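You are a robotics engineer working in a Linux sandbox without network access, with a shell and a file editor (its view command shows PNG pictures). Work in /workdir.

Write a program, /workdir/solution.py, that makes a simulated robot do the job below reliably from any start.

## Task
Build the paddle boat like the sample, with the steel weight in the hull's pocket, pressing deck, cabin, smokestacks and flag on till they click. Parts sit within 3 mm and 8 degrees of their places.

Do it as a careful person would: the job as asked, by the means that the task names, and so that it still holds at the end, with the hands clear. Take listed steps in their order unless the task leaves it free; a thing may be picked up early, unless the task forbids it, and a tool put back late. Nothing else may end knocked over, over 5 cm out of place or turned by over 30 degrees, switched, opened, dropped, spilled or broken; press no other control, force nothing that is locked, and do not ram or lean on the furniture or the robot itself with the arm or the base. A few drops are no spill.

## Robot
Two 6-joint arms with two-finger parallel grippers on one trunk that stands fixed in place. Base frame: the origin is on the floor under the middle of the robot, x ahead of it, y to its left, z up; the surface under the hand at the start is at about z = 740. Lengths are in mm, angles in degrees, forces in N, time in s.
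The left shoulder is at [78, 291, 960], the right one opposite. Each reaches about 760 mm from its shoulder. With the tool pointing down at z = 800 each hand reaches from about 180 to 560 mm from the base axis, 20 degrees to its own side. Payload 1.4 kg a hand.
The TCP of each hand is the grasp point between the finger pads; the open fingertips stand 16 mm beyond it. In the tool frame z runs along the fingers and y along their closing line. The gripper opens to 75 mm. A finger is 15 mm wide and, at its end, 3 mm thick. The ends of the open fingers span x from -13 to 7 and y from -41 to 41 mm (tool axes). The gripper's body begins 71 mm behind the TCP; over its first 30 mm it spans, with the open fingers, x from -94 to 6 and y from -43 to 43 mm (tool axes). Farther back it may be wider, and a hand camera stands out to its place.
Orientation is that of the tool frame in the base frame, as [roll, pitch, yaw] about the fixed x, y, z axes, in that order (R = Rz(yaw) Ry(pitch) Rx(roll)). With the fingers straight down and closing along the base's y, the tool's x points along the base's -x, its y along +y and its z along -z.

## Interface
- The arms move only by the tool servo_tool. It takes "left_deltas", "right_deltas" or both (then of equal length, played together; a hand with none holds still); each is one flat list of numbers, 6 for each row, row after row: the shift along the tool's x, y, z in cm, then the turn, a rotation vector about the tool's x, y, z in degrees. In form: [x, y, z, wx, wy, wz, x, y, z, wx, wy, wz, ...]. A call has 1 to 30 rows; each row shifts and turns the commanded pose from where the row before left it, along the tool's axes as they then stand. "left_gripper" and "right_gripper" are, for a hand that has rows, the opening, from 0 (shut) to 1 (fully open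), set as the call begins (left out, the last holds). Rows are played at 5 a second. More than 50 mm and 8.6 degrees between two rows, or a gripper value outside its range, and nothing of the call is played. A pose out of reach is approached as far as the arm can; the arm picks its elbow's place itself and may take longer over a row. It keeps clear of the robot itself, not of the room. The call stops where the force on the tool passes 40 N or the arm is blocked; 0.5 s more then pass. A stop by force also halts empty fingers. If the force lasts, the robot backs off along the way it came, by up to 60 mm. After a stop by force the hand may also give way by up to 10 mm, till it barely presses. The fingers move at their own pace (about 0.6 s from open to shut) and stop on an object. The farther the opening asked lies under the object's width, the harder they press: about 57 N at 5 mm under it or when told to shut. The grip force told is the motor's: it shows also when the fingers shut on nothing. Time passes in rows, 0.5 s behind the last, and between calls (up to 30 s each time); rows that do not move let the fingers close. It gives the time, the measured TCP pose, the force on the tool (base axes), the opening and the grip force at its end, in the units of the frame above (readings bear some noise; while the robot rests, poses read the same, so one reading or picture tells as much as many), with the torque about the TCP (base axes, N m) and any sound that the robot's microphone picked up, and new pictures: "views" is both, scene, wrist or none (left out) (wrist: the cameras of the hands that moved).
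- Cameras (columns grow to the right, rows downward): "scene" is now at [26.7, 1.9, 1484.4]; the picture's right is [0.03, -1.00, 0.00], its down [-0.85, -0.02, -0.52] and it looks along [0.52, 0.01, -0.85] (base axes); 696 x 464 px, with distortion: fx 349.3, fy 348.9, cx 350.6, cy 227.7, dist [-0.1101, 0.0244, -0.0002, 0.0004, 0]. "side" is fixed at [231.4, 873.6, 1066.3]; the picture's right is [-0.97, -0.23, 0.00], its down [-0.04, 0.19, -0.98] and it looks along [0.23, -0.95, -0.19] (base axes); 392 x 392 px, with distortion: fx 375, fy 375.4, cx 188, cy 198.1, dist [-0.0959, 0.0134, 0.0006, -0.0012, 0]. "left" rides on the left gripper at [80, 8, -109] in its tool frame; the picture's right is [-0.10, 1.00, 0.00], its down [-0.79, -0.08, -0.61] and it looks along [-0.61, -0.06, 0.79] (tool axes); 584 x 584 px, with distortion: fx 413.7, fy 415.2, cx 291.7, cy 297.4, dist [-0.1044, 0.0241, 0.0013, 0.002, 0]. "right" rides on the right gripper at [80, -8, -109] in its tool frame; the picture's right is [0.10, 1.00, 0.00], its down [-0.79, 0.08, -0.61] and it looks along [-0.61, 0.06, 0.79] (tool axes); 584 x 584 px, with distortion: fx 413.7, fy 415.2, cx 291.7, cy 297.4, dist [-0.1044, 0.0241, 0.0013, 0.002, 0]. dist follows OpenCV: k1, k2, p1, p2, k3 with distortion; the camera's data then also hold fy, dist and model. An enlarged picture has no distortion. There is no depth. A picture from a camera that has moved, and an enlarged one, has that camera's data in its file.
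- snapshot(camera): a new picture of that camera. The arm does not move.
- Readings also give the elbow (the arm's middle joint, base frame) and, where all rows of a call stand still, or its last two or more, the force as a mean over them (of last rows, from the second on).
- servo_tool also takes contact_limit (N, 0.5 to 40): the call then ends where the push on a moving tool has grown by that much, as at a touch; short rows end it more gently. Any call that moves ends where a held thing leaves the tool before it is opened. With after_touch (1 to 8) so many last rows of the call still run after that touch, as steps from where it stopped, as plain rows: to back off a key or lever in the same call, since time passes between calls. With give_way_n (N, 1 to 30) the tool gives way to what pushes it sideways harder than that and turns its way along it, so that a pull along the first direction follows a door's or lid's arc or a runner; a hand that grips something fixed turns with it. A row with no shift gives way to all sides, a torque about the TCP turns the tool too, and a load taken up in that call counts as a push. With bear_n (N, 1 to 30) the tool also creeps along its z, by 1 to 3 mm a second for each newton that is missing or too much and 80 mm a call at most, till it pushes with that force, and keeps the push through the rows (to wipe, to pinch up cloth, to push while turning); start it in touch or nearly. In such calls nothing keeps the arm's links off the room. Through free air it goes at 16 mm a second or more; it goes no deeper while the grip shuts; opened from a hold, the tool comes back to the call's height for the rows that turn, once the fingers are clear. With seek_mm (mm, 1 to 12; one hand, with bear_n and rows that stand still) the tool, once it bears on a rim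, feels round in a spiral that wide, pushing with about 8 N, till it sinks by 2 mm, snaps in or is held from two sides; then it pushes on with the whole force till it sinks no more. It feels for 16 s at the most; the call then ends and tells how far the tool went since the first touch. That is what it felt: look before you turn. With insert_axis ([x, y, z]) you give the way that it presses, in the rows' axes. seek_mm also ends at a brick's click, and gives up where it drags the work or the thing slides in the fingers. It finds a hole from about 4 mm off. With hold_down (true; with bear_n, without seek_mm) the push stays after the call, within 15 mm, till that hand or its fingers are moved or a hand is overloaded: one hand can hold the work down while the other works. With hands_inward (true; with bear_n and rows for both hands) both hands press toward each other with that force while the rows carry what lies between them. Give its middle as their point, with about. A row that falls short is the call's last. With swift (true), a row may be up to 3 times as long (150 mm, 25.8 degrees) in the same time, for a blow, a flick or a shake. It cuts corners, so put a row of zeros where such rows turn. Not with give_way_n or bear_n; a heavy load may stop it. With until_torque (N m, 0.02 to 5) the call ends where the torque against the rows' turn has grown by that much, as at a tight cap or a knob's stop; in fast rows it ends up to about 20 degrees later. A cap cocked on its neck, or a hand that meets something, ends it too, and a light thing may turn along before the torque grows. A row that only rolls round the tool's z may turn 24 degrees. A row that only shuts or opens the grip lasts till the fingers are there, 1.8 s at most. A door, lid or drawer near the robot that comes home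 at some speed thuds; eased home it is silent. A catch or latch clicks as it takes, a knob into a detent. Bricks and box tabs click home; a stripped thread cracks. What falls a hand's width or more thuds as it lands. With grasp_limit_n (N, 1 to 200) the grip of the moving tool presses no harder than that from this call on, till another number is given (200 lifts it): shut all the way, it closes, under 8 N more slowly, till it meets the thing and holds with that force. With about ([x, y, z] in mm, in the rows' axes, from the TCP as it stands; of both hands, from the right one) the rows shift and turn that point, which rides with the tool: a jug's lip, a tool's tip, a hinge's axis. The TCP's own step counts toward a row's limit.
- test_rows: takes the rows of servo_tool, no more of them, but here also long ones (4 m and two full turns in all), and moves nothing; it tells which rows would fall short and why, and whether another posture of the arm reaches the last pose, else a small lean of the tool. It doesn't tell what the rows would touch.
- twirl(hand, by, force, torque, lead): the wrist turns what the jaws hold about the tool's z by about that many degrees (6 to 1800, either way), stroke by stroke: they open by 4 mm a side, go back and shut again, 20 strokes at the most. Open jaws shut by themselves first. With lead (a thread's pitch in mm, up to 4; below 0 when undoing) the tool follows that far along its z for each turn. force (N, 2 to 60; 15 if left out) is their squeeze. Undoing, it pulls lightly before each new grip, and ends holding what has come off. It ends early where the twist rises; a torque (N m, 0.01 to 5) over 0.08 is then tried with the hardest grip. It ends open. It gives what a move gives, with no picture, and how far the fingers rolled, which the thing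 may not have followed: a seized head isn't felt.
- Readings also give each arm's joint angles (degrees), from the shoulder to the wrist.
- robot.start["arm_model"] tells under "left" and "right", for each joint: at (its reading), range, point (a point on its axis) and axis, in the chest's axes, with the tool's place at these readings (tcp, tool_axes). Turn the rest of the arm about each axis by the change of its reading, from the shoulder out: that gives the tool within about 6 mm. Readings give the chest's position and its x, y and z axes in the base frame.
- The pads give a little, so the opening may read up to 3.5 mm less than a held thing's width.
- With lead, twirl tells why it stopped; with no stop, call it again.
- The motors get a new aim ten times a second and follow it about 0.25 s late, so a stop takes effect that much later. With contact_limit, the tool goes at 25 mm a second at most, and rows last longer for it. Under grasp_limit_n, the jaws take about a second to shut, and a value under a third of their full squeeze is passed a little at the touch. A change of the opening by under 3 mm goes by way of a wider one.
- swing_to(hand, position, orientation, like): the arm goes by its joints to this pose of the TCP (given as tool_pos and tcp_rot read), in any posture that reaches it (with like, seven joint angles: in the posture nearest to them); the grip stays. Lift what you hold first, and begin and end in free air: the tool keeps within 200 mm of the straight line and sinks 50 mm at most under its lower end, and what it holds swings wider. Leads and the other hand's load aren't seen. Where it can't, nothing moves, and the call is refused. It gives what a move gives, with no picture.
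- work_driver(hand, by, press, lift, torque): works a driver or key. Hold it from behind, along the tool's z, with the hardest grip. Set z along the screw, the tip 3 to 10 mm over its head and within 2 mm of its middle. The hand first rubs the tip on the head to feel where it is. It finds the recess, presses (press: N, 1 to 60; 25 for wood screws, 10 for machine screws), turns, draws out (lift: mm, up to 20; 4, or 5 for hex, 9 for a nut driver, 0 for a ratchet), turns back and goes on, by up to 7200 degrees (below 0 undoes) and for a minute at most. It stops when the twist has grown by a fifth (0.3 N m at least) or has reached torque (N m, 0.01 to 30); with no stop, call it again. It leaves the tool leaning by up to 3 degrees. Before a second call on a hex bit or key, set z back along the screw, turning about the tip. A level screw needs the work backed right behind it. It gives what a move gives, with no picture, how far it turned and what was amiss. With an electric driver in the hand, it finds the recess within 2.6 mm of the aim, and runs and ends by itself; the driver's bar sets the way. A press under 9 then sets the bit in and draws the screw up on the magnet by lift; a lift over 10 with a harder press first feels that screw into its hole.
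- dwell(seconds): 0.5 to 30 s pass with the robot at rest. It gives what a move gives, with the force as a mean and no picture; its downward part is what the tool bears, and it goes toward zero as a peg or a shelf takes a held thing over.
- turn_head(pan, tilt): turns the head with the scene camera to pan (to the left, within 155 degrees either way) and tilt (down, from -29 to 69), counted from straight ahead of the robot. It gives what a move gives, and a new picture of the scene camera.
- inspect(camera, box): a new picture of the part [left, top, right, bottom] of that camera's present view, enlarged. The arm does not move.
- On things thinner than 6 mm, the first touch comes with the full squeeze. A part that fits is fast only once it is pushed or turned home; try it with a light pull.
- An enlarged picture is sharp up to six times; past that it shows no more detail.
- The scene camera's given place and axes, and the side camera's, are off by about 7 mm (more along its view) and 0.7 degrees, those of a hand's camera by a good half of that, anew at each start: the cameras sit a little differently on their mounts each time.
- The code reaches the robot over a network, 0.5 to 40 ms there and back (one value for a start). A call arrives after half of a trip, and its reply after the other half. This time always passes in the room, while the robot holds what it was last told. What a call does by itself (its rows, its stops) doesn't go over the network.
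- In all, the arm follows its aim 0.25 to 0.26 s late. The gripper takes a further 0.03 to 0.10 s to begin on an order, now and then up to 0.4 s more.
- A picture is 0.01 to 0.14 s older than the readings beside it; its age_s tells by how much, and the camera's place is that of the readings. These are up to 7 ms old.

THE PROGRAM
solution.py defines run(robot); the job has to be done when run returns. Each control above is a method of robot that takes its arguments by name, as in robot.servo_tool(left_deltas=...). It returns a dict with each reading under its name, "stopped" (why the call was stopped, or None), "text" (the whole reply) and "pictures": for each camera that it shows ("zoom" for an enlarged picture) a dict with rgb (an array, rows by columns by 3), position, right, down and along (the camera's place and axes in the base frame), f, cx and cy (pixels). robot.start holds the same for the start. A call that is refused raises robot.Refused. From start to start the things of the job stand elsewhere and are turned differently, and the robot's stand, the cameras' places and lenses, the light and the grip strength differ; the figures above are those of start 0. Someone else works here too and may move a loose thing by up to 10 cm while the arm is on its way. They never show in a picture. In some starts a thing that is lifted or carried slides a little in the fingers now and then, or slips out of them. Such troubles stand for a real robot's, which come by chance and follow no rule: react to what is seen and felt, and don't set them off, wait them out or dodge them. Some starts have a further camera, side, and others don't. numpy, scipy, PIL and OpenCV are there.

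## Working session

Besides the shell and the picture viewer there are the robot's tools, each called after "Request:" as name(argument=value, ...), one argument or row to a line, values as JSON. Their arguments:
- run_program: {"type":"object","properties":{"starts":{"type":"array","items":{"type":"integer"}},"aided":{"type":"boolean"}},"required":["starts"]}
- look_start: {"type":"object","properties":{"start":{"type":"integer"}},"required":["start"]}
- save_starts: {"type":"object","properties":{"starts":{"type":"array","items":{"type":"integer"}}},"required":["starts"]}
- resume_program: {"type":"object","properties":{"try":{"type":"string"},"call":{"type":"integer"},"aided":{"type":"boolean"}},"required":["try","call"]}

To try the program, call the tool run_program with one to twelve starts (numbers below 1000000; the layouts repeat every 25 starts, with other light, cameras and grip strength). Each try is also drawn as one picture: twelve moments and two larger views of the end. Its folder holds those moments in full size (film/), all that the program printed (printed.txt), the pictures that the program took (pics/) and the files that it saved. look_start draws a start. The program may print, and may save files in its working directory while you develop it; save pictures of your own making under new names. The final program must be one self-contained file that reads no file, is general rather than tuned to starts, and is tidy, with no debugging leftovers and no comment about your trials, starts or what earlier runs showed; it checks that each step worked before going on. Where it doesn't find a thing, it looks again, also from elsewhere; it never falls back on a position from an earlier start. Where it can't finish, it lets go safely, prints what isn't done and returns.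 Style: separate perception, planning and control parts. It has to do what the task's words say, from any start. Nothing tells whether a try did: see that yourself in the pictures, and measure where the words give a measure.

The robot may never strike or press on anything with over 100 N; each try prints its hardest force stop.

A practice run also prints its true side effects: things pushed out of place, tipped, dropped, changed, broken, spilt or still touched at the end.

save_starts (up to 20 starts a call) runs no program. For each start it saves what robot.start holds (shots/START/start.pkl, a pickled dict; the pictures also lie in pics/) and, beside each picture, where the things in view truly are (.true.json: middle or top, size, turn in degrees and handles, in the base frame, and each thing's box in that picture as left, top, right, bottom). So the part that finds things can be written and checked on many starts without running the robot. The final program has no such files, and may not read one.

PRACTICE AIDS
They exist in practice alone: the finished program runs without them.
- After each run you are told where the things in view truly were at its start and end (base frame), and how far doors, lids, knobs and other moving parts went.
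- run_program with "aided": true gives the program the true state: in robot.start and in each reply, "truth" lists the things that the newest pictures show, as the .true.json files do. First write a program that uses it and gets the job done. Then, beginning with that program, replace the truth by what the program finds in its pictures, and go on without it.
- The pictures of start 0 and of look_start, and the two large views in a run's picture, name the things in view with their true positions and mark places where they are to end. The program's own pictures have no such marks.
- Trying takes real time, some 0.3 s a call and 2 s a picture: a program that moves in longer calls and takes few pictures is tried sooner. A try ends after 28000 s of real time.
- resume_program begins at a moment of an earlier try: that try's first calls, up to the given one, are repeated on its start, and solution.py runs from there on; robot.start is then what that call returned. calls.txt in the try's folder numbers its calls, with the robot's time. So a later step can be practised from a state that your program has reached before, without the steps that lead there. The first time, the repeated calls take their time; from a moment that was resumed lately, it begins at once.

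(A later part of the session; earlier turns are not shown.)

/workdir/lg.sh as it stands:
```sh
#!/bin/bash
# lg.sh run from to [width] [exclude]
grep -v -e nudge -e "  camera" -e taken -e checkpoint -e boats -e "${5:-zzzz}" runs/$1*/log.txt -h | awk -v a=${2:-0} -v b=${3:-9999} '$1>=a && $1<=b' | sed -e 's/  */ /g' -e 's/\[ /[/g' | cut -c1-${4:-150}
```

Request:
run_program(
  starts=[277,288,302,313,315,281,282,283,284,285,286,287],
)

```text
start 277: the program ran to its end; ended at 396 s after 268 calls; force stops 0; side effects: none; picture: runs/054_start277/film.png
truly, at the start (base frame, mm): steel weight middle [600.0, -260.0, 753.0], turned 109.0 degrees; paddle wheel axle middle [568.0, 59.0, 765.0], turned -157.0 degrees; orange life ring middle [282.0, -250.0, 757.0], turned 170.0 degrees; white deck middle [599.0, -168.0, 764.0], turned -41.0 degrees; yellow cabin middle [475.0, -351.0, 768.0], turned 30.0 degrees; red smokestack middle [353.0, -228.0, 765.0], turned 155.0 degrees; red smokestack middle [181.0, -471.0, 765.0], turned 65.0 degrees; green flag middle [409.0, -367.0, 775.0], turned 149.0 degrees; sample boat middle [284.0, -487.0, 793.0], turned -135.0 degrees; boat work board middle [401.0, -260.0, 750.0], turned -135.0 degrees; blue hull middle [411.0, -260.0, 766.0], turned -135.0 degrees
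truly, at the end (base frame, mm): steel weight middle [425.0, -248.0, 761.0], turned -135.0 degrees; paddle wheel axle middle [425.0, -247.0, 772.0], turned 45.0 degrees; orange life ring middle [454.0, -219.0, 788.0], turned 168.0 degrees; white deck middle [412.0, -261.0, 788.0], turned -135.0 degrees; yellow cabin middle [417.0, -256.0, 799.0], turned 45.0 degrees; red smokestack middle [427.0, -245.0, 821.0], turned 123.0 degrees; red smokestack middle [406.0, -266.0, 821.0], turned 126.0 degrees; green flag middle [375.0, -297.0, 807.0], turned -135.0 degrees; sample boat middle [284.0, -487.0, 793.0], turned -135.0 degrees; blue hull middle [412.0, -261.0, 766.0], turned -135.0 degrees
The boat is built.

start 288: the program ran to its end; ended at 411 s after 280 calls; force stops 0; side effects: none; picture: runs/054_start288/film.png
truly, at the start (base frame, mm): steel weight middle [515.0, -70.0, 745.0], turned 43.0 degrees; paddle wheel axle middle [699.0, -81.0, 770.0], turned 31.0 degrees; orange life ring middle [190.0, -546.0, 757.0], turned 0.0 degrees; white deck middle [668.0, -303.0, 764.0], turned 19.0 degrees; yellow cabin middle [446.0, -196.0, 768.0], turned -3.0 degrees; red smokestack middle [175.0, -460.0, 765.0], turned -74.0 degrees; red smokestack middle [361.0, -303.0, 765.0], turned -111.0 degrees; green flag middle [241.0, -388.0, 775.0], turned 89.0 degrees; blue hull middle [482.0, -331.0, 766.0], turned -135.0 degrees; sample boat middle [355.0, -557.0, 793.0], turned -135.0 degrees; boat work board middle [472.0, -331.0, 750.0], turned -135.0 degrees
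truly, at the end (base frame, mm): steel weight middle [494.0, -318.0, 761.0], turned 45.0 degrees; paddle wheel axle middle [494.0, -318.0, 772.0], turned -135.0 degrees; orange life ring middle [524.0, -289.0, 788.0], turned 105.0 degrees; white deck middle [481.0, -331.0, 788.0], turned -135.0 degrees; yellow cabin middle [486.0, -327.0, 799.0], turned 45.0 degrees; red smokestack middle [475.0, -337.0, 821.0], turned 61.0 degrees; red smokestack middle [497.0, -316.0, 821.0], turned -114.0 degrees; green flag middle [444.0, -368.0, 807.0], turned -136.0 degrees
The boat is built.

start 302: the program ran to its end; ended at 413 s after 272 calls; force stops 0; side effects: none; picture: runs/054_start302/film.png
truly, at the start (base frame, mm): steel weight middle [600.0, -260.0, 753.0], turned 109.0 degrees; paddle wheel axle middle [568.0, 59.0, 765.0], turned -157.0 degrees; orange life ring middle [282.0, -250.0, 757.0], turned 170.0 degrees; white deck middle [599.0, -168.0, 764.0], turned -41.0 degrees; yellow cabin middle [475.0, -351.0, 768.0], turned 30.0 degrees; red smokestack middle [353.0, -228.0, 765.0], turned 155.0 degrees; red smokestack middle [181.0, -471.0, 765.0], turned 65.0 degrees; green flag middle [409.0, -367.0, 775.0], turned 149.0 degrees; sample boat middle [284.0, -487.0, 793.0], turned -135.0 degrees; blue hull middle [411.0, -260.0, 766.0], turned -135.0 degrees; boat work board middle [401.0, -260.0, 750.0], turned -135.0 degrees; red pennant middle [647.0, 124.0, 782.0], turned -135.0 degrees
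truly, at the end (base frame, mm): steel weight middle [425.0, -246.0, 761.0], turned -135.0 degrees; paddle wheel axle middle [424.0, -247.0, 772.0], turned -135.0 degrees; orange life ring middle [452.0, -218.0, 788.0], turned 168.0 degrees; white deck middle [412.0, -260.0, 788.0], turned -135.0 degrees; yellow cabin middle [417.0, -255.0, 799.0], turned 45.0 degrees; red smokestack middle [427.0, -244.0, 821.0], turned -169.0 degrees; red smokestack middle [406.0, -266.0, 821.0], turned 124.0 degrees; green flag middle [375.0, -297.0, 807.0], turned -135.0 degrees; sample boat middle [284.0, -487.0, 793.0], turned -135.0 degrees; blue hull middle [412.0, -260.0, 766.0], turned -135.0 degrees
Setback: the smokestack is not where it was.
The boat is built.

start 313: the program ran to its end; ended at 655 s after 478 calls; force stops 0; side effects: none; picture: runs/054_start313/film.png
truly, at the start (base frame, mm): steel weight middle [515.0, -70.0, 745.0], turned 43.0 degrees; paddle wheel axle middle [699.0, -81.0, 770.0], turned 31.0 degrees; orange life ring middle [190.0, -546.0, 757.0], turned 0.0 degrees; white deck middle [669.0, -303.0, 764.0], turned 19.0 degrees; yellow cabin middle [446.0, -196.0, 768.0], turned -3.0 degrees; red smokestack middle [176.0, -460.0, 765.0], turned -74.0 degrees; red smokestack middle [361.0, -303.0, 765.0], turned -111.0 degrees; green flag middle [241.0, -388.0, 775.0], turned 89.0 degrees; blue hull middle [482.0, -331.0, 766.0], turned -135.0 degrees; boat work board middle [472.0, -330.0, 750.0], turned -135.0 degrees; sample boat middle [355.0, -557.0, 793.0], turned -135.0 degrees
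truly, at the end (base frame, mm): steel weight middle [496.0, -317.0, 761.0], turned 45.0 degrees; paddle wheel axle middle [497.0, -318.0, 772.0], turned -135.0 degrees; orange life ring middle [525.0, -289.0, 788.0], turned -20.0 degrees; white deck middle [482.0, -331.0, 788.0], turned -135.0 degrees; yellow cabin middle [487.0, -326.0, 799.0], turned 46.0 degrees; red smokestack middle [477.0, -336.0, 821.0], turned 61.0 degrees; red smokestack middle [498.0, -315.0, 821.0], turned -112.0 degrees; green flag middle [446.0, -367.0, 807.0], turned -135.0 degrees
Setback: the life ring is not where it was.
Setback: the flag does not go in.
The boat is built.

start 315: the program ran to its end; ended at 465 s after 328 calls; force stops 0; side effects: none; picture: runs/054_start315/film.png
truly, at the start (base frame, mm): steel weight middle [655.0, -16.0, 757.0], turned -38.0 degrees; paddle wheel axle middle [487.0, -193.0, 770.0], turned -11.0 degrees; orange life ring middle [218.0, -553.0, 757.0], turned 1.0 degrees; white deck middle [702.0, -275.0, 764.0], turned 52.0 degrees; yellow cabin middle [735.0, -105.0, 768.0], turned -13.0 degrees; red smokestack middle [243.0, -412.0, 765.0], turned 89.0 degrees; red smokestack middle [395.0, -247.0, 765.0], turned 28.0 degrees; green flag middle [341.0, -304.0, 775.0], turned 28.0 degrees; blue hull middle [482.0, -331.0, 766.0], turned -135.0 degrees; boat work board middle [472.0, -331.0, 750.0], turned -135.0 degrees; sample boat middle [355.0, -557.0, 793.0], turned -135.0 degrees
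truly, at the end (base frame, mm): steel weight middle [496.0, -317.0, 761.0], turned -134.0 degrees; paddle wheel axle middle [496.0, -317.0, 772.0], turned -135.0 degrees; orange life ring middle [523.0, -290.0, 788.0], turned 103.0 degrees; white deck middle [482.0, -331.0, 788.0], turned -135.0 degrees; yellow cabin middle [487.0, -326.0, 799.0], turned 45.0 degrees; red smokestack middle [476.0, -337.0, 821.0], turned 163.0 degrees; red smokestack middle [497.0, -315.0, 821.0], turned 25.0 degrees; green flag middle [445.0, -368.0, 807.0], turned -134.0 degrees
The boat is built.

start 281: the program ran to its end; ended at 360 s after 245 calls; force stops 0; side effects: none; picture: runs/054_start281/film.png
truly, at the start (base frame, mm): steel weight middle [384.0, 196.0, 757.0], turned -21.0 degrees; paddle wheel axle middle [309.0, 313.0, 770.0], turned -17.0 degrees; orange life ring middle [335.0, -225.0, 757.0], turned 157.0 degrees; white deck middle [495.0, 236.0, 764.0], turned -93.0 degrees; yellow cabin middle [506.0, 55.0, 768.0], turned 102.0 degrees; red smokestack middle [505.0, 129.0, 765.0], turned 134.0 degrees; red smokestack middle [265.0, 162.0, 753.0], turned 35.0 degrees; green flag middle [321.0, -337.0, 775.0], turned -147.0 degrees; red pennant middle [320.0, 508.0, 782.0], turned -90.0 degrees; red pennant middle [320.0, 445.0, 782.0], turned -90.0 degrees; purple pail middle [322.0, 582.0, 766.0], turned -90.0 degrees; blue hull middle [425.0, 6.0, 766.0], turned -90.0 degrees; yellow hopper middle [390.0, 448.0, 773.0], turned -90.0 degrees; boat work board middle [418.0, 0.0, 750.0], turned -90.0 degrees; green sieve middle [382.0, 543.0, 760.0], turned -90.0 degrees; sample mill middle [493.0, 489.0, 878.0], turned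 -90.0 degrees
truly, at the end (base frame, mm): steel weight middle [424.0, 26.0, 761.0], turned -90.0 degrees; paddle wheel axle middle [425.0, 26.0, 772.0], turned -91.0 degrees; orange life ring middle [425.0, 65.0, 788.0], turned -145.0 degrees; white deck middle [425.0, 7.0, 788.0], turned -90.0 degrees; yellow cabin middle [425.0, 14.0, 799.0], turned 90.0 degrees; red smokestack middle [425.0, 29.0, 821.0], turned 123.0 degrees; red smokestack middle [425.0, -1.0, 821.0], turned 21.0 degrees; green flag middle [425.0, -45.0, 807.0], turned -89.0 degrees; sample mill middle [493.0, 489.0, 878.0], turned -90.0 degrees; red pennant middle [320.0, 445.0, 782.0], turned -90.0 degrees; yellow hopper middle [390.0, 448.0, 773.0], turned -90.0 degrees; sample boat middle [495.0, -243.0, 793.0], turned -90.0 degrees
The boat is built.

start 282: the program ran to its end; ended at 353 s after 244 calls; force stops 0; side effects: none; picture: runs/054_start282/film.png
truly, at the start (base frame, mm): steel weight middle [364.0, -68.0, 745.0], turned -71.0 degrees; paddle wheel axle middle [482.0, 217.0, 771.0], turned 47.0 degrees; orange life ring middle [435.0, -164.0, 757.0], turned 68.0 degrees; white deck middle [595.0, 136.0, 764.0], turned -93.0 degrees; yellow cabin middle [503.0, 51.0, 768.0], turned -49.0 degrees; red smokestack middle [413.0, -359.0, 765.0], turned -163.0 degrees; red smokestack middle [431.0, 42.0, 765.0], turned -122.0 degrees; green flag middle [396.0, -245.0, 775.0], turned 103.0 degrees; blue hull middle [525.0, -94.0, 766.0], turned -90.0 degrees; boat work board middle [518.0, -100.0, 750.0], turned -90.0 degrees; red pennant middle [420.0, 345.0, 782.0], turned -90.0 degrees; yellow hopper middle [490.0, 348.0, 773.0], turned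 -90.0 degrees; red pennant middle [420.0, 408.0, 782.0], turned -90.0 degrees; sample boat middle [595.0, -343.0, 793.0], turned -90.0 degrees; sample mill middle [593.0, 389.0, 878.0], turned -90.0 degrees; green sieve middle [482.0, 443.0, 760.0], turned -90.0 degrees
truly, at the end (base frame, mm): steel weight middle [524.0, -76.0, 761.0], turned 90.0 degrees; paddle wheel axle middle [526.0, -75.0, 772.0], turned 90.0 degrees; orange life ring middle [524.0, -36.0, 788.0], turned 85.0 degrees; white deck middle [525.0, -94.0, 788.0], turned -90.0 degrees; yellow cabin middle [525.0, -87.0, 799.0], turned -89.0 degrees; red smokestack middle [525.0, -102.0, 821.0], turned -86.0 degrees; red smokestack middle [524.0, -72.0, 821.0], turned -138.0 degrees; green flag middle [525.0, -146.0, 807.0], turned -87.0 degrees; red pennant middle [420.0, 345.0, 782.0], turned -90.0 degrees; red pennant middle [420.0, 408.0, 782.0], turned -90.0 degrees; yellow hopper middle [490.0, 348.0, 773.0], turned -90.0 degrees
The boat is built.

start 283: the program ran to its end; ended at 361 s after 262 calls; force stops 0; side effects: none; picture: runs/054_start283/film.png
truly, at the start (base frame, mm): steel weight middle [460.0, 27.0, 757.0], turned -175.0 degrees; paddle wheel axle middle [421.0, 378.0, 770.0], turned -69.0 degrees; orange life ring middle [610.0, 56.0, 757.0], turned 174.0 degrees; white deck middle [457.0, 247.0, 764.0], turned -116.0 degrees; yellow cabin middle [598.0, 153.0, 768.0], turned 80.0 degrees; red smokestack middle [510.0, -206.0, 765.0], turned -130.0 degrees; red smokestack middle [473.0, -52.0, 765.0], turned -45.0 degrees; green flag middle [432.0, -281.0, 775.0], turned -167.0 degrees; blue hull middle [525.0, 56.0, 766.0],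 turned -90.0 degrees; boat work board middle [518.0, 50.0, 750.0], turned -90.0 degrees; sample boat middle [595.0, -193.0, 793.0], turned -90.0 degrees; red pennant middle [420.0, 495.0, 782.0], turned -90.0 degrees
truly, at the end (base frame, mm): steel weight middle [524.0, 75.0, 761.0], turned 90.0 degrees; paddle wheel axle middle [524.0, 75.0, 772.0], turned 90.0 degrees; orange life ring middle [526.0, 115.0, 788.0], turned 174.0 degrees; white deck middle [524.0, 56.0, 788.0], turned -90.0 degrees; yellow cabin middle [524.0, 63.0, 799.0], turned 90.0 degrees; red smokestack middle [524.0, 48.0, 821.0], turned -86.0 degrees; red smokestack middle [524.0, 78.0, 821.0], turned -42.0 degrees; green flag middle [524.0, 4.0, 807.0], turned -89.0 degrees
Setback: the paddle wheel axle is not where it was.
The boat is built.

start 284: the program ran to its end; ended at 382 s after 265 calls; force stops 0; side effects: none; picture: runs/054_start284/film.png
truly, at the start (base frame, mm): steel weight middle [594.0, -15.0, 757.0], turned -51.0 degrees; paddle wheel axle middle [511.0, 351.0, 770.0], turned 87.0 degrees; orange life ring middle [353.0, -262.0, 757.0], turned 28.0 degrees; white deck middle [577.0, 227.0, 764.0], turned -118.0 degrees; yellow cabin middle [371.0, 343.0, 768.0], turned 76.0 degrees; red smokestack middle [458.0, 201.0, 765.0], turned -56.0 degrees; red smokestack middle [353.0, 35.0, 765.0], turned 66.0 degrees; green flag middle [439.0, -220.0, 775.0], turned -7.0 degrees; blue hull middle [475.0, 6.0, 766.0], turned -90.0 degrees; red pennant middle [370.0, 445.0, 782.0], turned -90.0 degrees; yellow hopper middle [440.0, 448.0, 773.0], turned -90.0 degrees; boat work board middle [468.0, 0.0, 750.0], turned -90.0 degrees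; red pennant middle [370.0, 508.0, 782.0], turned -90.0 degrees; sample mill middle [543.0, 489.0, 878.0], turned -90.0 degrees; sample boat middle [545.0, -243.0, 793.0], turned -90.0 degrees; green sieve middle [432.0, 543.0, 760.0], turned -90.0 degrees
truly, at the end (base frame, mm): steel weight middle [474.0, 27.0, 761.0], turned -90.0 degrees; paddle wheel axle middle [475.0, 25.0, 772.0], turned 90.0 degrees; orange life ring middle [473.0, 66.0, 788.0], turned 73.0 degrees; white deck middle [474.0, 7.0, 788.0], turned -90.0 degrees; yellow cabin middle [474.0, 14.0, 799.0], turned -90.0 degrees; red smokestack middle [474.0, -1.0, 821.0], turned -99.0 degrees; red smokestack middle [474.0, 29.0, 821.0], turned 80.0 degrees; green flag middle [474.0, -45.0, 807.0], turned -89.0 degrees; red pennant middle [370.0, 445.0, 782.0], turned -90.0 degrees; yellow hopper middle [440.0, 448.0, 773.0], turned -90.0 degrees
The boat is built.

start 285: the program ran to its end; ended at 452 s after 262 calls; force stops 0; side effects: none; picture: runs/054_start285/film.png
truly, at the start (base frame, mm): steel weight middle [572.0, 122.0, 757.0], turned 119.0 degrees; paddle wheel axle middle [357.0, 326.0, 770.0], turned 176.0 degrees; orange life ring middle [459.0, -270.0, 757.0], turned 150.0 degrees; white deck middle [494.0, 246.0, 764.0], turned -24.0 degrees; yellow cabin middle [625.0, 225.0, 756.0], turned -89.0 degrees; red smokestack middle [415.0, 50.0, 765.0], turned 141.0 degrees; red smokestack middle [343.0, 151.0, 765.0], turned -168.0 degrees; green flag middle [552.0, -38.0, 775.0], turned 120.0 degrees; blue hull middle [475.0, 56.0, 766.0], turned -90.0 degrees; boat work board middle [468.0, 50.0, 750.0], turned -90.0 degrees; red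 pennant middle [370.0, 495.0, 782.0], turned -90.0 degrees; yellow hopper middle [440.0, 498.0, 773.0], turned -90.0 degrees; sample boat middle [545.0, -193.0, 793.0], turned -90.0 degrees; red pennant middle [370.0, 558.0, 782.0], turned -90.0 degrees; sample mill middle [543.0, 539.0, 878.0], turned -90.0 degrees; green sieve middle [432.0, 593.0, 760.0], turned -90.0 degrees
truly, at the end (base frame, mm): steel weight middle [474.0, 74.0, 761.0], turned -90.0 degrees; paddle wheel axle middle [475.0, 75.0, 772.0], turned 90.0 degrees; orange life ring middle [476.0, 116.0, 788.0], turned -141.0 degrees; white deck middle [475.0, 56.0, 788.0], turned -90.0 degrees; yellow cabin middle [475.0, 63.0, 799.0], turned -90.0 degrees; red smokestack middle [474.0, 78.0, 821.0], turned 81.0 degrees; red smokestack middle [475.0, 48.0, 821.0], turned 163.0 degrees; green flag middle [552.0, -38.0, 775.0], turned 120.0 degrees; red pennant middle [370.0, 495.0, 782.0], turned -90.0 degrees
Setback: no grip reaches the flag.
Setback: no grip reaches the flag.
Setback: no grip reaches the flag.
Setback: no grip reaches the flag.
Setback: no grip reaches the flag.
Setback: no grip reaches the flag.
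Setback: no grip reaches the flag.
Setback: no grip reaches the flag.
Setback: no grip reaches the flag.
Stopped: the flag could not be fitted.
Not done: flag.

start 286: the program ran to its end; ended at 402 s after 268 calls; force stops 0; side effects: none; picture: runs/054_start286/film.png
truly, at the start (base frame, mm): steel weight middle [371.0, 95.0, 752.0], turned 46.0 degrees; paddle wheel axle middle [623.0, 25.0, 765.0], turned -103.0 degrees; orange life ring middle [463.0, -109.0, 757.0], turned -9.0 degrees; white deck middle [595.0, 149.0, 764.0], turned 78.0 degrees; yellow cabin middle [457.0, 166.0, 768.0], turned -130.0 degrees; red smokestack middle [422.0, 0.0, 765.0], turned 53.0 degrees; red smokestack middle [507.0, -302.0, 765.0], turned -121.0 degrees; green flag middle [514.0, -387.0, 775.0], turned -17.0 degrees; blue hull middle [525.0, -44.0, 766.0], turned -90.0 degrees; boat work board middle [518.0, -50.0, 750.0], turned -90.0 degrees; red pennant middle [420.0, 395.0, 782.0], turned -90.0 degrees; yellow hopper middle [490.0, 398.0, 773.0], turned -90.0 degrees; sample boat middle [595.0, -293.0, 793.0], turned -90.0 degrees; red pennant middle [420.0, 458.0, 782.0], turned -90.0 degrees
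truly, at the end (base frame, mm): steel weight middle [524.0, -25.0, 761.0], turned -90.0 degrees; paddle wheel axle middle [524.0, -24.0, 772.0], turned -90.0 degrees; orange life ring middle [525.0, 14.0, 788.0], turned -14.0 degrees; white deck middle [524.0, -44.0, 788.0], turned -90.0 degrees; yellow cabin middle [524.0, -37.0, 799.0], turned -90.0 degrees; red smokestack middle [524.0, -22.0, 821.0], turned 39.0 degrees; red smokestack middle [524.0, -52.0, 821.0], turned -59.0 degrees; green flag middle [525.0, -96.0, 807.0], turned -89.0 degrees; red pennant middle [420.0, 395.0, 782.0], turned -90.0 degrees
Setback: the steel weight lies otherwise than planned.
The boat is built.

start 287: the program ran to its end; ended at 381 s after 265 calls; force stops 0; side effects: none; picture: runs/054_start287/film.png
truly, at the start (base frame, mm): steel weight middle [424.0, 325.0, 752.0], turned -166.0 degrees; paddle wheel axle middle [595.0, 370.0, 770.0], turned -118.0 degrees; orange life ring middle [426.0, -24.0, 751.0], turned 138.0 degrees; white deck middle [702.0, 294.0, 762.0], turned -85.0 degrees; yellow cabin middle [459.0, 60.0, 768.0], turned 102.0 degrees; red smokestack middle [516.0, 106.0, 765.0], turned 71.0 degrees; red smokestack middle [513.0, -300.0, 765.0], turned -16.0 degrees; green flag middle [558.0, -283.0, 775.0], turned 174.0 degrees; blue hull middle [575.0, 56.0, 766.0], turned -90.0 degrees; boat work board middle [568.0, 50.0, 750.0], turned -90.0 degrees
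truly, at the end (base frame, mm): steel weight middle [574.0, 74.0, 761.0], turned -90.0 degrees; paddle wheel axle middle [575.0, 74.0, 772.0], turned -90.0 degrees; orange life ring middle [575.0, 115.0, 788.0], turned -116.0 degrees; white deck middle [575.0, 56.0, 788.0], turned -90.0 degrees; yellow cabin middle [574.0, 63.0, 799.0], turned 90.0 degrees; red smokestack middle [574.0, 78.0, 821.0], turned 56.0 degrees; red smokestack middle [575.0, 48.0, 821.0], turned 31.0 degrees; green flag middle [575.0, 4.0, 807.0], turned -88.0 degrees
Setback: the life ring lies otherwise than planned.
The boat is built.
```

```bash
cd /workdir; ./lg.sh 054_start285 0 400 170 route | grep -e flag -e SETBACK -e calibrated | head -40; for r in 047_start260 036_start210 037_start235 043_start235; do ls -d runs/$r 2>/dev/null && ./lg.sh $r 0 900 170 | grep -e "PLAN flag" -e "found flag"; done; ls runs/054_start285/c*.pkl; cat t32.py
```

```text
 12 10 found flag 0.95 [94.3 75.9 23.4] lean 0 up 1.0
 18 30 calibrated left 3 [-0. 0.1 0.1 3.3 -0.5 2.5 -0.3 -0.4 -3.4 -0.1 -0.9 0.1 -0. 0. 0. 0.1 -0. -0. ]
 25 50 calibrated right 3 [0. 0.2 -0.1 2.4 0.5 0.3 -4.7 -1.4 -1.8 -0.3 -1. 0.1 0.1 -0. 0.1 0.1 0. -0. ]
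236 361 search None flag 0.87 [94.5 76.7 23.4]
237 361 sight flag 0.91 [-0.7 0.9 -0.5 0.4 0.3 0.3] [80.5 78.3]
237 361 SETBACK Setback('no grip reaches the flag') 
239 373 search None flag 0.88 [94.5 76.7 23.3]
240 373 sight flag 0.91 [0.1 -0.3 -0.4 0.3 0.3 0.4] [78.9]
240 373 SETBACK Setback('no grip reaches the flag') 
242 384 search None flag 0.87 [94.4 76.7 23.3]
243 384 sight flag 0.91 [-0.1 -0.2 -0.4 0.3 0.3 0.3] [79.8]
243 384 SETBACK Setback('no grip reaches the flag') 
245 396 search None flag 0.87 [94.4 76.8 23.4]
246 396 sight flag 0.92 [-0.3 -0.5 -0.2 0.4 0.3 0.9] [80.3]
246 396 SETBACK Setback('no grip reaches the flag') 
248 407 search None flag 0.87 [94.4 76.8 23.4]
249 407 sight flag 0.92 [-0.5 -0.3 -0.2 0.4 0.4 0.4] [82.2 70.9]
249 407 SETBACK Setback('no grip reaches the flag') 
251 417 search None flag 0.88 [94.4 76.8 23.4]
252 417 sight flag 0.92 [-0.1 -0.4 -0.2 0.4 0.4 0.9] [82.6]
252 417 SETBACK Setback('no grip reaches the flag') 
254 426 search None flag 0.87 [94.4 76.8 23.4]
255 426 sight flag 0.92 [-0.1 1. -0.3 0.6 0.3 0.9] [81.4]
255 426 SETBACK Setback('no grip reaches the flag') 
257 437 search None flag 0.88 [94.2 76.8 23.3]
258 437 sight flag 0.91 [0. -0.6 -0.1 0.4 0.4 0.3] [80.8]
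258 437 SETBACK Setback('no grip reaches the flag') 
260 447 search None flag 0.87 [94.3 76.8 23.3]
261 447 sight flag 0.91 [0.4 -0.4 -0.2 0.3 0.3 0.3] [81.1]
261 447 SETBACK Setback('no grip reaches the flag') 
runs/047_start260
runs/037_start235
 12 10 found flag 0.94 [94.3 75.8 23.4] lean 0 up 1.0
 44 80 found flag 0.93 [94.2 75.8 23.4] lean 0 up 1.0
238 368 PLAN flag left 2.19 final False w 16 40.00 40.00 [94.2 75.8 23.4] tilt [30.2 30. ]
251 396 PLAN flag right 0.94 final True w 16 40.00 40.00 [123.1 -0.5 22.8] tilt [20.8 20. ]
runs/054_start285/c025.pkl
runs/054_start285/c042.pkl
runs/054_start285/c074.pkl
runs/054_start285/c093.pkl
runs/054_start285/c126.pkl
runs/054_start285/c148.pkl
runs/054_start285/c165.pkl
runs/054_start285/c184.pkl
runs/054_start285/c208.pkl
runs/054_start285/c233.pkl
runs/054_start285/c237.pkl
runs/054_start285/c240.pkl
runs/054_start285/c243.pkl
runs/054_start285/c246.pkl
runs/054_start285/c249.pkl
runs/054_start285/c252.pkl
runs/054_start285/c255.pkl
runs/054_start285/c258.pkl
# simulate planning chains for a part at given pose
import sys,time;sys.path.insert(0,'dev')
from task import *
d=load_state(sys.argv[1])
scene=d['eyes']['scene'];scene.set_built(scene.built);arms=d['b']['arms']
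kind,seat=scene.open_steps()[0]
part=min((p for p in scene.loose if p.kind is kind),key=lambda p:gap(p.pose,seat)[0])
for n in range(5):
    t0=time.time();t=Planner(scene,arms,part).transfer(seat)
    print(t.arm.hand,'%.2f'%t.cost,t.final,t.grip.width,part.middle,'->',t.drop.rest[:3,3],'up',t.drop.rest[2,2].round(1),np.degrees(np.arccos([-(s.pose @ t.grip.pose)[2, 2] for s in (t.pick, t.drop)])),'%.0fs'%(time.time()-t0),flush=True)
    if t.final: break
    part.pose=t.drop.restgrep: runs/047_start260*/log.txt: No such file or directory
```

```bash
cd /workdir; ./lg.sh 054_start313 0 500 150 route | grep -v -e placed -e "sight flag" -e "sight steel" | awk '$1>95' | head -130
```

```text
 96 157 spot 1227 0
 98 158 sight deck 0.80 [-1.7 0.2 -2.5 -1.1 1.8 0.1] [80.3 69.7]
102 164 sight deck 0.81 [0.5 0.4 0.1 0.2 -0.1 0.2] [80.7 84.3]
102 164 PLAN deck right 1.33 final True w 44 68.00 68.00 [-138.1 1.8 11.9] tilt [20.2 20. ]
104 168 sight deck 0.89 [-0.6 1.2 0.1 -1.6 0. -0.3] [89.3 100. ]
106 170 sight deck 0.89 [-0.1 -0.2 0.1 -0.2 0. 0.1] [88.5 100. ]
109 174 gripped 42.80 44
112 181 sight deck 0.88 [-0.1 -1.2 -0. 2.4 0.2 -0.2] [88.1 71.7]
116 184 sight deck 0.90 [-0. -0. 0.1 0. -0. -0. ] [90.1 75.5]
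116 184 lined 8.25 [0.5 0.3 0.8 1.5 0.7 -0.1]
120 188 sight deck 0.89 [-0. -0. 0.1 0. -0. -0. ] [89.3 73.8]
120 188 lined 8.46 [0.1 0.1 0.5 1.4 0.8 0.2]
122 190 sight deck 0.85 [-0. 0. 0. 0. -0. 0.] [84.7 73.4]
122 190 sunk 0.80 [0. 0.] [-0.3 -0.4 2.6 -1.4 -0.9 -0.2] [-1.4 1.2 1.5]
123 191 lowered [0.5 0. -1.8 0.3 0.2 -0. ] [4.5 0.2 0.2]
124 192 >> heard: snap
124 192 pushed 3.00 [0.4 0.1 -0.4 0.2 0.2 -0.1] [4.1 0.6 4.3]
126 193 sight deck 0.85 [-0. 0. 0. -0.1 0. 0. ] [84.8 76.5]
128 197 PLAN life ring right 0.86 final True w 28 52.00 52.00 [356.8 -55.9 5. ] tilt [9.9 10. ]
130 204 sight life ring 0.89 [1.8 1.2 -0.1 -0.2 0. -4.6] [81.5]
132 205 sight life ring 0.88 [0.7 -0. 0. -0.1 0. -0.3] [80.7]
134 209 gripped 25.40 28
138 221 sight life ring 0.94 [0.6 0.1 -0.9 0.1 -0.6 -0. ] [92.8 81. ]
141 224 sight life ring 0.89 [0. -0. 0. -0. 0. -0.] [87.9 72.6]
141 224 lined 4.12 [-0.9 0.3 0.9 1.2 0.8 2.3]
143 226 sight life ring 0.84 [-0. -0. 0. 0. -0. -0.] [81.3 71.9]
143 226 sunk 0.80 [0. 0.] [1.1 -0.4 15.8 -1.5 -1. -2.4] [-7.1 0.5 -0.3]
145 229 sight life ring 0.90 [0. 0. -0. 0. 0. -0.] [88.3 68.9]
145 229 lowered [-4.7 4.9 16.8 0.8 1.1 -0.3] [6.9 -0.2 5.4]
147 230 sight life ring 0.92 [0. -0. -0. 0. 0. -0.] [90.4 71.8]
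147 230 lowered [-4.7 5. 16.9 0.7 1.1 -0.2] [1.2 -0.7 3.4]
149 232 sight life ring 0.91 [0. 0. -0. 0. 0. -0.] [89.5 71.4]
149 232 lowered [-4.7 5. 16.9 0.4 0.8 -0.2] [-2.2 -0.4 2. ]
151 233 sight life ring 0.90 [0. 0. 0. 0. 0. -0.] [88.9 75.3]
154 237 sight life ring 0.00 [0.1 0.2 0. -0. 0.1 0. ] [0. 85.4]
156 239 sight life ring 0.00 [0. -0.4 -0. -0.1 0. -0. ] [0.2 83. ]
157 239 search None life ring 0.79 [-134.1 28.7 5. ]
158 239 sight life ring 0.94 [-0.2 -0.1 -0.1 -0.2 -0.2 3.2] [91.9 91.6]
158 239 SETBACK Setback('the life ring is not where it was') 
158 239 PLAN life ring right 2.33 final True w 28 52.00 52.00 [-134.3 28.6 4.9] tilt [19.6 20. ]
160 246 sight life ring 0.85 [-0.2 -0.2 -0. -0.1 0.2 2.8] [78.1 100. ]
162 248 sight life ring 0.85 [-0. 0.1 -0. 0. 0. 2. ] [77.5 100. ]
165 252 gripped 26.30 28
168 256 sight life ring 0.93 [2.6 0.1 0. -0.1 -1.5 0. ] [91.5 77.1]
172 260 sight life ring 0.92 [-0. -0. -0. 0. 0. 0.] [90.7 69. ]
172 260 lined 3.12 [-0.3 0.3 1.9 0.9 0.4 1. ]
174 262 sight life ring 0.90 [0. 0. -0. 0. 0. 0.] [88.1 67.1]
174 262 sunk 0.80 [0. 0.] [0.3 -0.5 16.8 -1. -0.5 -1. ] [-4.6 0.7 0.4]
177 267 sight life ring 0.83 [-0. 0. 0. -0. 0.1 0. ] [80.2 62.5]
177 267 sunk 1.30 [0. 0.] [-0.4 -1.1 13.9 -1.5 -0.8 -1. ] [-4.3 -0.9 -0.2]
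179 270 sight life ring 0.61 [-0. 0. -0. -0. 0.1 0. ] [58.8 67.4]
179 270 lowered [-0.8 1.8 1.2 -0. -0.1 -0.4] [-3.4 -0.4 2.1]
180 270 sight life ring 0.66 [-0. 0. 0. -0. 0. 0.] [62.4 63.7]
183 274 sight life ring 0.73 [-0.8 -0. -0.6 0. 0. 2. ] [69.2 78. ]
183 274 RESULT life ring [-0.1 1.4 0.6] 0.20 clicked False
183 274 PLAN cabin right 0.37 final True w 40 64.00 64.00 [-70.2 -121.3 15.9] tilt [0.4 0. ]
185 277 sight cabin 0.86 [-0.8 -0.6 -0.2 0.3 0.3 0.4] [70.4]
187 278 sight cabin 0.84 [0.3 -0. -0.2 0. -0. -0.1] [67.8]
191 283 gripped 38.90 40
194 289 sight cabin 0.83 [0.7 -0.3 0.4 -0.6 -0.2 -0.6] [72.7 84.7]
198 292 sight cabin 0.80 [0. -0.1 0. -0.1 0.1 -0. ] [67.6 78.8]
198 292 lined 2.37 [1.1 -0.5 2.6 0.8 0.8 -0. ]
200 294 sight cabin 0.81 [0. -0. 0. -0. -0.1 -0. ] [68.7 80.1]
200 294 lined 5.98 [-0.1 0.7 -1. 1.4 1.3 -0.1]
211 303 sight cabin 0.79 [0. -0. 0. -0.1 0.1 -0.1] [64.8 78.9]
211 303 lined 4.32 [1.2 -1.2 0.7 1. 1.2 0. ]
214 305 sight cabin 0.82 [0. -0. -0. -0. -0.1 0. ] [70.6 78. ]
214 305 lined 5.56 [0.3 0.1 -0.6 1.4 1.5 -0. ]
216 307 sight cabin 0.76 [-0. 0. 0. -0. 0. -0.] [61.1 77.6]
216 307 sunk 0.80 [0. 0.] [-0.4 0.2 10.3 -1.6 -1.6 -0. ] [-5.3 0. 0.9]
219 312 sight cabin 0.79 [-0. -0. 0.1 -0.1 0.1 -0. ] [66.7 77.5]
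219 312 sunk 1.30 [0. 0.] [-0.4 0.3 9.4 -1.8 -2. -0. ] [-0.2 0.3 0.8]
220 314 lowered [0.8 -0.8 -1.2 0.3 0.5 -0.1] [4.9 0.2 -0.1]
221 315 pushed 3.00 [0.4 -0.2 0.3 0.3 0.4 -0.1] [-2.8 -0.7 1.6]
222 316 pushed 5.00 [0.7 -0.2 0.6 0.3 0.3 -0.1] [0.4 -0.3 4.6]
223 317 >> heard: snap
223 317 pushed 7.00 [0.7 -0.2 0.6 0.3 0.3 -0.1] [-0.1 0.2 6.2]
225 318 sight cabin 0.75 [0. -0. 0. -0. 0. 0.1] [59.1 85.5]
227 321 PLAN smokestack right 0.04 final True w 19 43.00 43.00 [65.6 -105.4 13.5] tilt [5. 5.]
229 325 sight smokestack 0.78 [0.5 0. -0.2 -0.3 0.2 -6.5] [61.7]
231 326 sight smokestack 0.83 [0. 0.3 -0.1 -0. -0.2 2.8] [72.]
235 331 gripped 17.60 19
238 337 sight smokestack 0.79 [1.1 -0.3 -0.7 -0.7 0.2 0. ] [69.2 51. ]
241 340 sight smokestack 0.78 [-0. -0. 0. 0. 0.1 0. ] [74.5 52.3]
241 340 lined 5.88 [0.2 0.3 -0.9 0.6 0.8 0.1]
243 342 sight smokestack 0.71 [-0. -0. -0. -0. 0.1 0. ] [65. 49.9]
243 342 sunk 0.80 [0. 0.] [0.5 -0.9 6.6 -0.9 -1.1 -0.1] [-3.9 0. 1.3]
246 347 sight smokestack 0.63 [-0. 0. -0. 0. 0.1 0. ] [57.2 50.6]
246 347 sunk 1.30 [0. 0.] [0.1 -0.6 1.6 -1.4 -1.5 -0. ] [-7.7 0.9 -0.1]
247 349 lowered [1.1 -0.5 -1.7 0.1 0.1 -0. ] [6.5 0.1 -0.3]
248 350 pushed 3.00 [0.9 -0.1 -0.8 0.1 0.2 -0. ] [-2.5 0.9 1.7]
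249 351 >> heard: snap
249 351 pushed 5.00 [0.6 0.2 0.5 0.3 0.3 -0.1] [-4.6 1.4 2.6]
251 352 sight smokestack 0.63 [0. 0. -0. 0. -0. -0.] [59.7 53.1]
259 361 head 0.88
259 361 at seat smokestack 0.02 [-0. 0. 0.]
259 361 found flag 0.71 [210.7 -131.4 23.4] lean 0 up 1.0
267 377 search None smokestack 0.62 [309.3 -127.8 13.5]
268 377 sight smokestack 0.74 [0.3 0. 0. -0.7 -0.7 -2.7] [70.4]
268 377 PLAN smokestack right 0.34 final True w 19 43.00 43.00 [309.4 -127.7 13.5] tilt [5.1 5. ]
270 384 sight smokestack 0.77 [-1.1 0.7 -0. 0.4 0.8 0.4] [55.3]
272 386 sight smokestack 0.78 [-0.3 0.2 -0. 0.2 0.3 0.5] [56.3]
276 391 gripped 17.60 19
280 404 sight smokestack 0.69 [0.4 -0.4 -1.2 -1. -0.1 -0. ] [65.8 64.2]
291 416 sight smokestack 0.65 [-0. 0. 0. -0. 0.2 0. ] [60.2 58.2]
291 416 lined 4.03 [-0.3 -0.4 1. 1.1 1.2 -0.5]
293 418 sight smokestack 0.63 [0. -0. 0.1 0. 0. 0. ] [58.3 59.3]
293 418 sunk 0.80 [0. 0.] [0.1 0.4 7.7 -1.2 -1.3 0.5] [-4.6 0.4 0.5]
296 423 sight smokestack 0.60 [-0. 0. 0. 0. 0.1 0. ] [56. 55.3]
296 423 sunk 1.30 [0. 0.] [-0.4 0.2 4.4 -1.8 -1.9 0.5] [-3.6 -1. -0.7]
297 425 lowered [1.7 -1.1 -3.7 -0.1 -0. 0. ] [6.3 0.7 0.6]
298 426 pushed 3.00 [1.2 0.4 -0.5 0.3 0.1 0. ] [-5.1 0.2 0.8]
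299 427 >> heard: snap
299 427 pushed 5.00 [1.6 0.1 1.8 0.3 0.1 0.1] [-2.6 0.6 2.1]
301 428 sight smokestack 0.56 [-0. -0. 0. 0. 0.1 0. ] [51.7 57.8]
303 432 PLAN flag right 0.67 final True w 16 40.00 40.00 [210.7 -131.4 23.4] tilt [15.1 15. ]
310 444 gripped 15.00 16
316 456 lined 4.76 [-0.1 0.6 0.2 0.6 0.7 -0.3]
318 458 sunk 0.80 [0. 0.] [0.1 -1.2 7.9 -0.8 -1. 0.4] [-4.2 0.1 0.7]
321 463 sunk 1.30 [0. 0.] [-2.2 -2.5 6.6 -1.1 -1.1 0.7] [-0.9 0.1 1.6]
325 467 lined 5.94 [-0.5 0.3 -0.9 0.6 0.9 -0.5]
327 469 sunk 0.80 [0. 0.2] [1.1 -0.4 6.7 -1.1 -1.2 0.5] [-2.3 0.2 1.2]
330 474 sunk 1.30 [0. 0.2] [-0.4 -0.1 6.3 -1.2 -1.3 0.6] [-1.3 -0.5 0.6]
333 480 sunk None [0. 0.2] [-1.9 -1.8 6.8 -1.6 -1.4 0.8] [-2.3 -0.1 0.5]
339 485 lined 4.49 [-1. -0.8 0.5 0.8 1.1 0.1]
342 488 lined 4.64 [0.5 0. 0.4 1. 0.6 -0.1]
344 490 sunk 0.80 [0.2 0.4] [-0.8 1.1 7.1 -1.3 -0.8 0.1] [-3.2 0.6 0.4]
347 495 sunk 1.30 [0.2 0.4] [-2. 1.1 7.1 -1.3 -1. 0.2] [-1.3 0. 0.4]
350 500 sunk None [0.2 0.4] [-4.3 -1.1 6.8 -1.7 -0.9 0.4] [-2.7 0.9 0.7]
356 506 lined 5.29 [-0.8 -1.2 -0.3 0.3 0.7 0.4]
```

```bash
cd /workdir; ./lg.sh 054_start313 303 500 130 route | grep -v -e placed -e lined | awk '!/sight flag/ || $1<316 || $1>425' | head -80; sed -n '/^class Kind/,/^BUILD_ORDER/p' dev/models.py
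```

```text
303 432 PLAN flag right 0.67 final True w 16 40.00 40.00 [210.7 -131.4 23.4] tilt [15.1 15. ]
305 438 sight flag 0.84 [-1. -0.5 -0.4 0. 1. -2.2] [80.7]
307 440 sight flag 0.85 [-0.4 -0.2 -0.2 0. 0.1 0.1] [80.5]
310 444 gripped 15.00 16
313 453 sight flag 0.68 [-0.8 -0.4 1.3 -2.9 0. 1.9] [47.2 71.8]
318 458 sunk 0.80 [0. 0.] [0.1 -1.2 7.9 -0.8 -1. 0.4] [-4.2 0.1 0.7]
321 463 sunk 1.30 [0. 0.] [-2.2 -2.5 6.6 -1.1 -1.1 0.7] [-0.9 0.1 1.6]
327 469 sunk 0.80 [0. 0.2] [1.1 -0.4 6.7 -1.1 -1.2 0.5] [-2.3 0.2 1.2]
330 474 sunk 1.30 [0. 0.2] [-0.4 -0.1 6.3 -1.2 -1.3 0.6] [-1.3 -0.5 0.6]
333 480 sunk None [0. 0.2] [-1.9 -1.8 6.8 -1.6 -1.4 0.8] [-2.3 -0.1 0.5]
344 490 sunk 0.80 [0.2 0.4] [-0.8 1.1 7.1 -1.3 -0.8 0.1] [-3.2 0.6 0.4]
347 495 sunk 1.30 [0.2 0.4] [-2. 1.1 7.1 -1.3 -1. 0.2] [-1.3 0. 0.4]
350 500 sunk None [0.2 0.4] [-4.3 -1.1 6.8 -1.7 -0.9 0.4] [-2.7 0.9 0.7]
361 510 sunk 0.80 [0.4 0.4] [-0.4 0.4 7.1 -0.8 -0.8 0.1] [-5.6 0.2 -0.7]
364 515 sunk 1.30 [0.4 0.4] [-1.9 -0.5 7.5 -1. -0.9 0.2] [-2.4 -0.6 1.1]
367 521 sunk None [0.4 0.4] [-3.2 -1.3 7. -1.3 -0.9 0.3] [-2.8 0. 0.6]
376 529 sunk 0.80 [0.8 0.4] [0.9 -0. 8.9 -1.2 -0.2 -0.1] [-2.9 0.3 0.4]
379 534 sunk 1.30 [0.8 0.4] [-0.2 -2.5 6.6 -1.8 -0.3 0. ] [-3.3 -0.1 0.9]
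392 546 sunk 0.80 [1. 0.8] [1.2 0.9 8.8 -0.9 -0.6 0. ] [-4. 0.3 1.1]
395 551 sunk 1.30 [1. 0.8] [0.2 0.5 6.7 -1.2 -0.9 -0.1] [-2.1 0.1 0.4]
398 556 sunk None [1. 0.8] [-0.7 -1.3 6.4 -1.6 -1.1 0.1] [1. -0.5 0.5]
408 565 sunk 0.80 [2.2 0. ] [2.9 0.1 7.1 -1. -0.4 -0.2] [-1.9 0.7 0.6]
411 571 sunk 1.30 [2.2 0. ] [1.2 -1.1 6.4 -1.6 -0.4 -0.2] [-3.9 0.5 0.9]
414 576 sunk None [2.2 0. ] [-3.4 -1.8 6.6 -1.9 0.3 0.1] [-4.1 0.3 0.4]
427 588 sight flag 0.63 [-0. 0. 0. 0.1 -0. 0. ] [40.1 73.8]
430 590 sight flag 0.62 [0. -0. -0. -0. -0. 0.] [38.3 70.2]
432 592 sight flag 0.61 [-0. 0. 0. 0.1 0. 0. ] [36.7 66.7]
432 592 sunk 0.80 [-1.4 0. ] [-1.6 -0.8 6.9 -0.7 -1.1 0. ] [-8.1 1.4 0.8]
435 598 sight flag 0.64 [-0. -0. 0. 0. -0. 0.] [41.4 65.3]
435 598 sunk 1.30 [-1.4 0. ] [-3.7 0.1 6.2 -0.7 -1.1 0.1] [-0.5 -0.3 1.3]
438 603 sight flag 0.58 [-0. -0. 0. -0. 0.1 0. ] [32. 69.4]
438 603 sunk None [-1.4 0. ] [-4.6 -3. 6.6 -1.4 -1.1 0.4] [-0.1 0.2 1. ]
439 605 SETBACK Setback('the flag does not go in') 
443 613 sight flag 0.82 [-0. 0. -0. 0.1 0. 0.3] [72.4 76.4]
447 618 sight flag 0.81 [1.5 0.2 -0.3 0.1 -0. 0.5] [69.8 83.4]
447 618 PLAN flag right 0.89 final True w 16 40.00 40.00 [75.9 -60.7 23.2] tilt [15. 15.]
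449 620 sight flag 0.79 [-0.2 0. -0.2 -0.1 -0.2 0. ] [71.9 80.9]
451 622 sight flag 0.77 [-0.1 -0.1 -0.1 -0. -0.1 0.1] [71.3 83.1]
454 626 gripped 14.80 16
457 632 sight flag 0.65 [0.3 0.1 0.6 0.9 -0.4 -0.2] [63.3 72.6]
461 636 sight flag 0.56 [0.1 -0. 0. -0.1 -0.2 0. ] [48.4 71.5]
463 638 sight flag 0.63 [-0. -0. -0. -0. -0. 0.] [60.1 67.9]
463 638 sunk 0.80 [0. 0.] [0.5 -0.5 7.5 -0.7 -0.9 0.7] [0.5 0.2 2. ]
466 644 sight flag 0.65 [0. -0. -0. -0. -0.1 -0. ] [63.1 67.4]
466 644 sunk 1.30 [0. 0.] [-0.3 -0.6 3.9 -1.1 -1.2 0.7] [-2.9 0.1 -0.2]
467 645 >> heard: snap
467 645 lowered [0.7 0.3 0.4 -0.1 -0.1 -0.1] [4.3 -0.4 1.1]
469 646 sight flag 0.58 [0.1 0. -0.1 0.1 -0.2 0. ] [49.7 65.6]
472 650 sight flag 0.83 [-0.4 -0.1 -0.4 -0.1 -0.6 -0.3] [79.5 75.6]
472 650 RESULT flag [-0.8 -0.2 -0.9] 0.67 clicked True
478 655 head 0.87
478 655 REVIEW paddle wheel axle 0.91 [-0.1 0.8 -0. ]
478 655 REVIEW life ring 0.76 [-0.2 0.8 0. ]
class Kind:
    """What the parts of one kind share."""
    name: str
    shape: Shape
    twins: np.ndarray               # the turns that leave it the same
    rests: tuple = (UPRIGHT,)       # the ways in which it can lie
    folds: int = 1                  # how often its outline repeats in a full turn when upright; 0 if it is round
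    spot: tuple = ()                # the colour that it is found by, and the middle of that colour
    areas: tuple = ()               # the least and the most of that colour that shows, in square millimetres
    faces: tuple = ()               # for pale parts: rest, outline and middle of the face that is then on top
    tries: int = 3                  # how many guesses at a sighting are worth refining
    blur: float = 0.4               # how wide its edges look
    plain: float = 0.72             # the score of a fit from which on no better one is sought
    sure: float = 0.55              # the least score of a find
    holds: tuple = ()
    skews: tuple = (0,)             # how far it may be left to the shutting pads to turn it
    lean_limit: float = 0.0         # how far it may lean when let go, and still fall into its rest
    lead: float = 0.0               # the depth of its fit
    bite: float = 2.0               # how far it must have sunk to count as started in its fit
    play: float = 0.8               # how far off it may come to its fit
    hover: float = 5.0              # how far over its fit it is lined up
    clicks: bool = False
    axis: int = None                # the axis that it is round about, if any

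    def headings(self, rest):
        folds = self.folds if rest is UPRIGHT else 1
        return range(0, 360 // folds, 15) if folds else [0]

    def lean(self, M):
        """The angle between a pose and the nearest way to lie flat."""
        ups = np.array([rest[2, :3] for rest in self.rests]) @ self.twins[:, :3, :3]
        return np.degrees(np.arccos(min(1.0, (ups @ M[2, :3]).max())))


def both(first, second):
    return np.array([a @ b for a in first for b in second])


ALL_ROUND = tuple(range(0, 360, 15))
HULL, FITTINGS, PLATE, CARRIAGE = hull_shape(), fittings_shape(), plate_shape(), carriage_shape()
FINGERS = {side: finger_shape(side) for side in (-1, 1)}
ON_EDGE, ON_END, LYING_DOWN = turn(0, 90), turn(1, 85), turn(1, 88.7)
FALLEN_FLAG = tuple(turn(1, 90) @ turn(2, a) for a in (-70, 70, 180))
WEIGHT = Kind("steel weight", weight_shape(), both(turns(2, 180), turns(0, 180)), (UPRIGHT, ON_EDGE), 2, tries=4,
              blur=1.2, plain=0.93, sure=0.8,
              faces=((UPRIGHT, rectangle(-20, 20, -9, 9), (0, 0, 5.5)), (ON_EDGE, rectangle(-20, 20, -5.5, 5.5), (0, 9, 0))),
              holds=(Hold((0,), 18, (-5.5, 5.5), -2.5),
                     Hold((90,), 40, (-5.5, 5.5), 0.7, cost=0.5),
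                     Hold((90,), 40, (-5.5, 5.5), -3.0, cost=0.3),
                     Hold((90,), 40, (-9, 9), 0.0, cost=0.5, firm=False, rest=ON_EDGE),
                     Hold((0,), 11, (-9, 9), 0.0, cost=0.5, firm=False, rest=ON_EDGE)),
              skews=(0, -15, 15, -30, 30), lean_limit=40.0, lead=4.0, bite=2.5, play=1.1)
AXLE = Kind("paddle wheel axle", axle_shape(), both(turns(2, 180), turns(1, 10)), spot=(RED, (0, 39, 0)), areas=(250, 1500),
            tries=2, lead=25.6, play=1.6, axis=1,
            holds=(Hold((90,), 6, (-1, 1), -3.8),
                   Hold((90,), 36, (-2, 2), -6.0, (0, 39), 4.0),
                   Hold((90, 270), 36, (-2, 2), -6.0, (0, 45), 6.0)))
DECK = Kind("deck", deck_shape(), UPRIGHT[None], faces=((UPRIGHT, OUTLINE, (0, 0, 0)),),
            holds=(Hold((0, 180), 28, (0, 11), 2.6, (-7, 0)),
                   Hold((90, 270), 44, (0, 11), 2.6, (-7, 0)),
                   Hold(ALL_ROUND, 8, (0, 16), 3.0, (-59, 0), 2.5, False),
                   Hold(ALL_ROUND, 6, (0, 7), 1.8, (45, 0), 3.5, False),
                   Hold(ALL_ROUND[::2], 8, (11, 16), 12.0, (-59, 0), 5.0, False)),
            lean_limit=30.0, lead=4.0, bite=0.4, hover=9.0, clicks=True)
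RING = Kind("life ring", ring_shape(), both(turns(0, 180), turns(2, 15)), folds=0, spot=(ORANGE, (0, 0, 0)), areas=(150, 1100),
            holds=(Hold((0,), 28, (-3, 3), -2.4), Hold((0,), 28, (-3, 3), -0.5, cost=0.8)),
            lean_limit=30.0, lead=18.0, play=1.4, axis=2)
CABIN = Kind("cabin", cabin_shape(), np.array(turns(2, 180)), (UPRIGHT, turn(0, 85), ON_END), 2,
             spot=(YELLOW, (0, 0, 14)), areas=(500, 4000),
             holds=(Hold((0,), 40, (21, 24), 11.0),
                    Hold((90,), 56, (21, 24), 13.0, cost=0.3),
                    Hold(ALL_ROUND, 8, (24, 30), 26.0, (15, 0), 2.5, False),
                    Hold((90, 270), 56, (-18, 18), 0.0, (0, -20), 1.0, False, turn(0, 85)),
                    Hold((0, 180), 40, (-26, 26), 8.0, (20, 0), 1.0, False, ON_END)),
             lean_limit=25.0, lead=12.0, clicks=True)
STACK = Kind("smokestack", stack_shape(), np.array(turns(2, 15)), (UPRIGHT, LYING_DOWN), 0, spot=(RED, (0, 0, 10)), areas=(25, 600),
             holds=(Hold((0,), 19, (0, 27), 9.0),
                    Hold((0,), 19, (0, 27), 16.0, cost=0.4),
                    Hold((0, 180), 19, (-2, 2), -4.5, (20, 0), 1.0, False, LYING_DOWN),
                    Hold((90, 270), 27, (-8, 8), 0.0, (13.5, 0), 1.5, False, LYING_DOWN)),
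             lean_limit=15.0, lead=8.5, clicks=True, axis=2)
FLAG = Kind("flag", flag_shape(), UPRIGHT[None], (UPRIGHT,) + FALLEN_FLAG, spot=(GREEN, (8, 0, 37.5)), areas=(8, 260), tries=8,
            holds=(Hold(ALL_ROUND, 16, (0, 15), 6.0),
                   Hold(ALL_ROUND, 16, (0, 15), 8.0, cost=0.5),
                   *(Hold((0, 180), 16, (-2, 2), -4.0, (x, 0), 1.0, False, rest) for rest in FALLEN_FLAG for x in (9, 13))),
            lean_limit=15.0, lead=9.0, bite=3.0, clicks=True)
DECK_TOP, ROOF_TOP = 30.0, 54.0
BUILD_ORDER = [(WEIGHT, shift(AXLE_X, 0, 8.5)), (AXLE, shift(AXLE_X, 0, 20)), (DECK, shift(z=DECK_TOP)),
```

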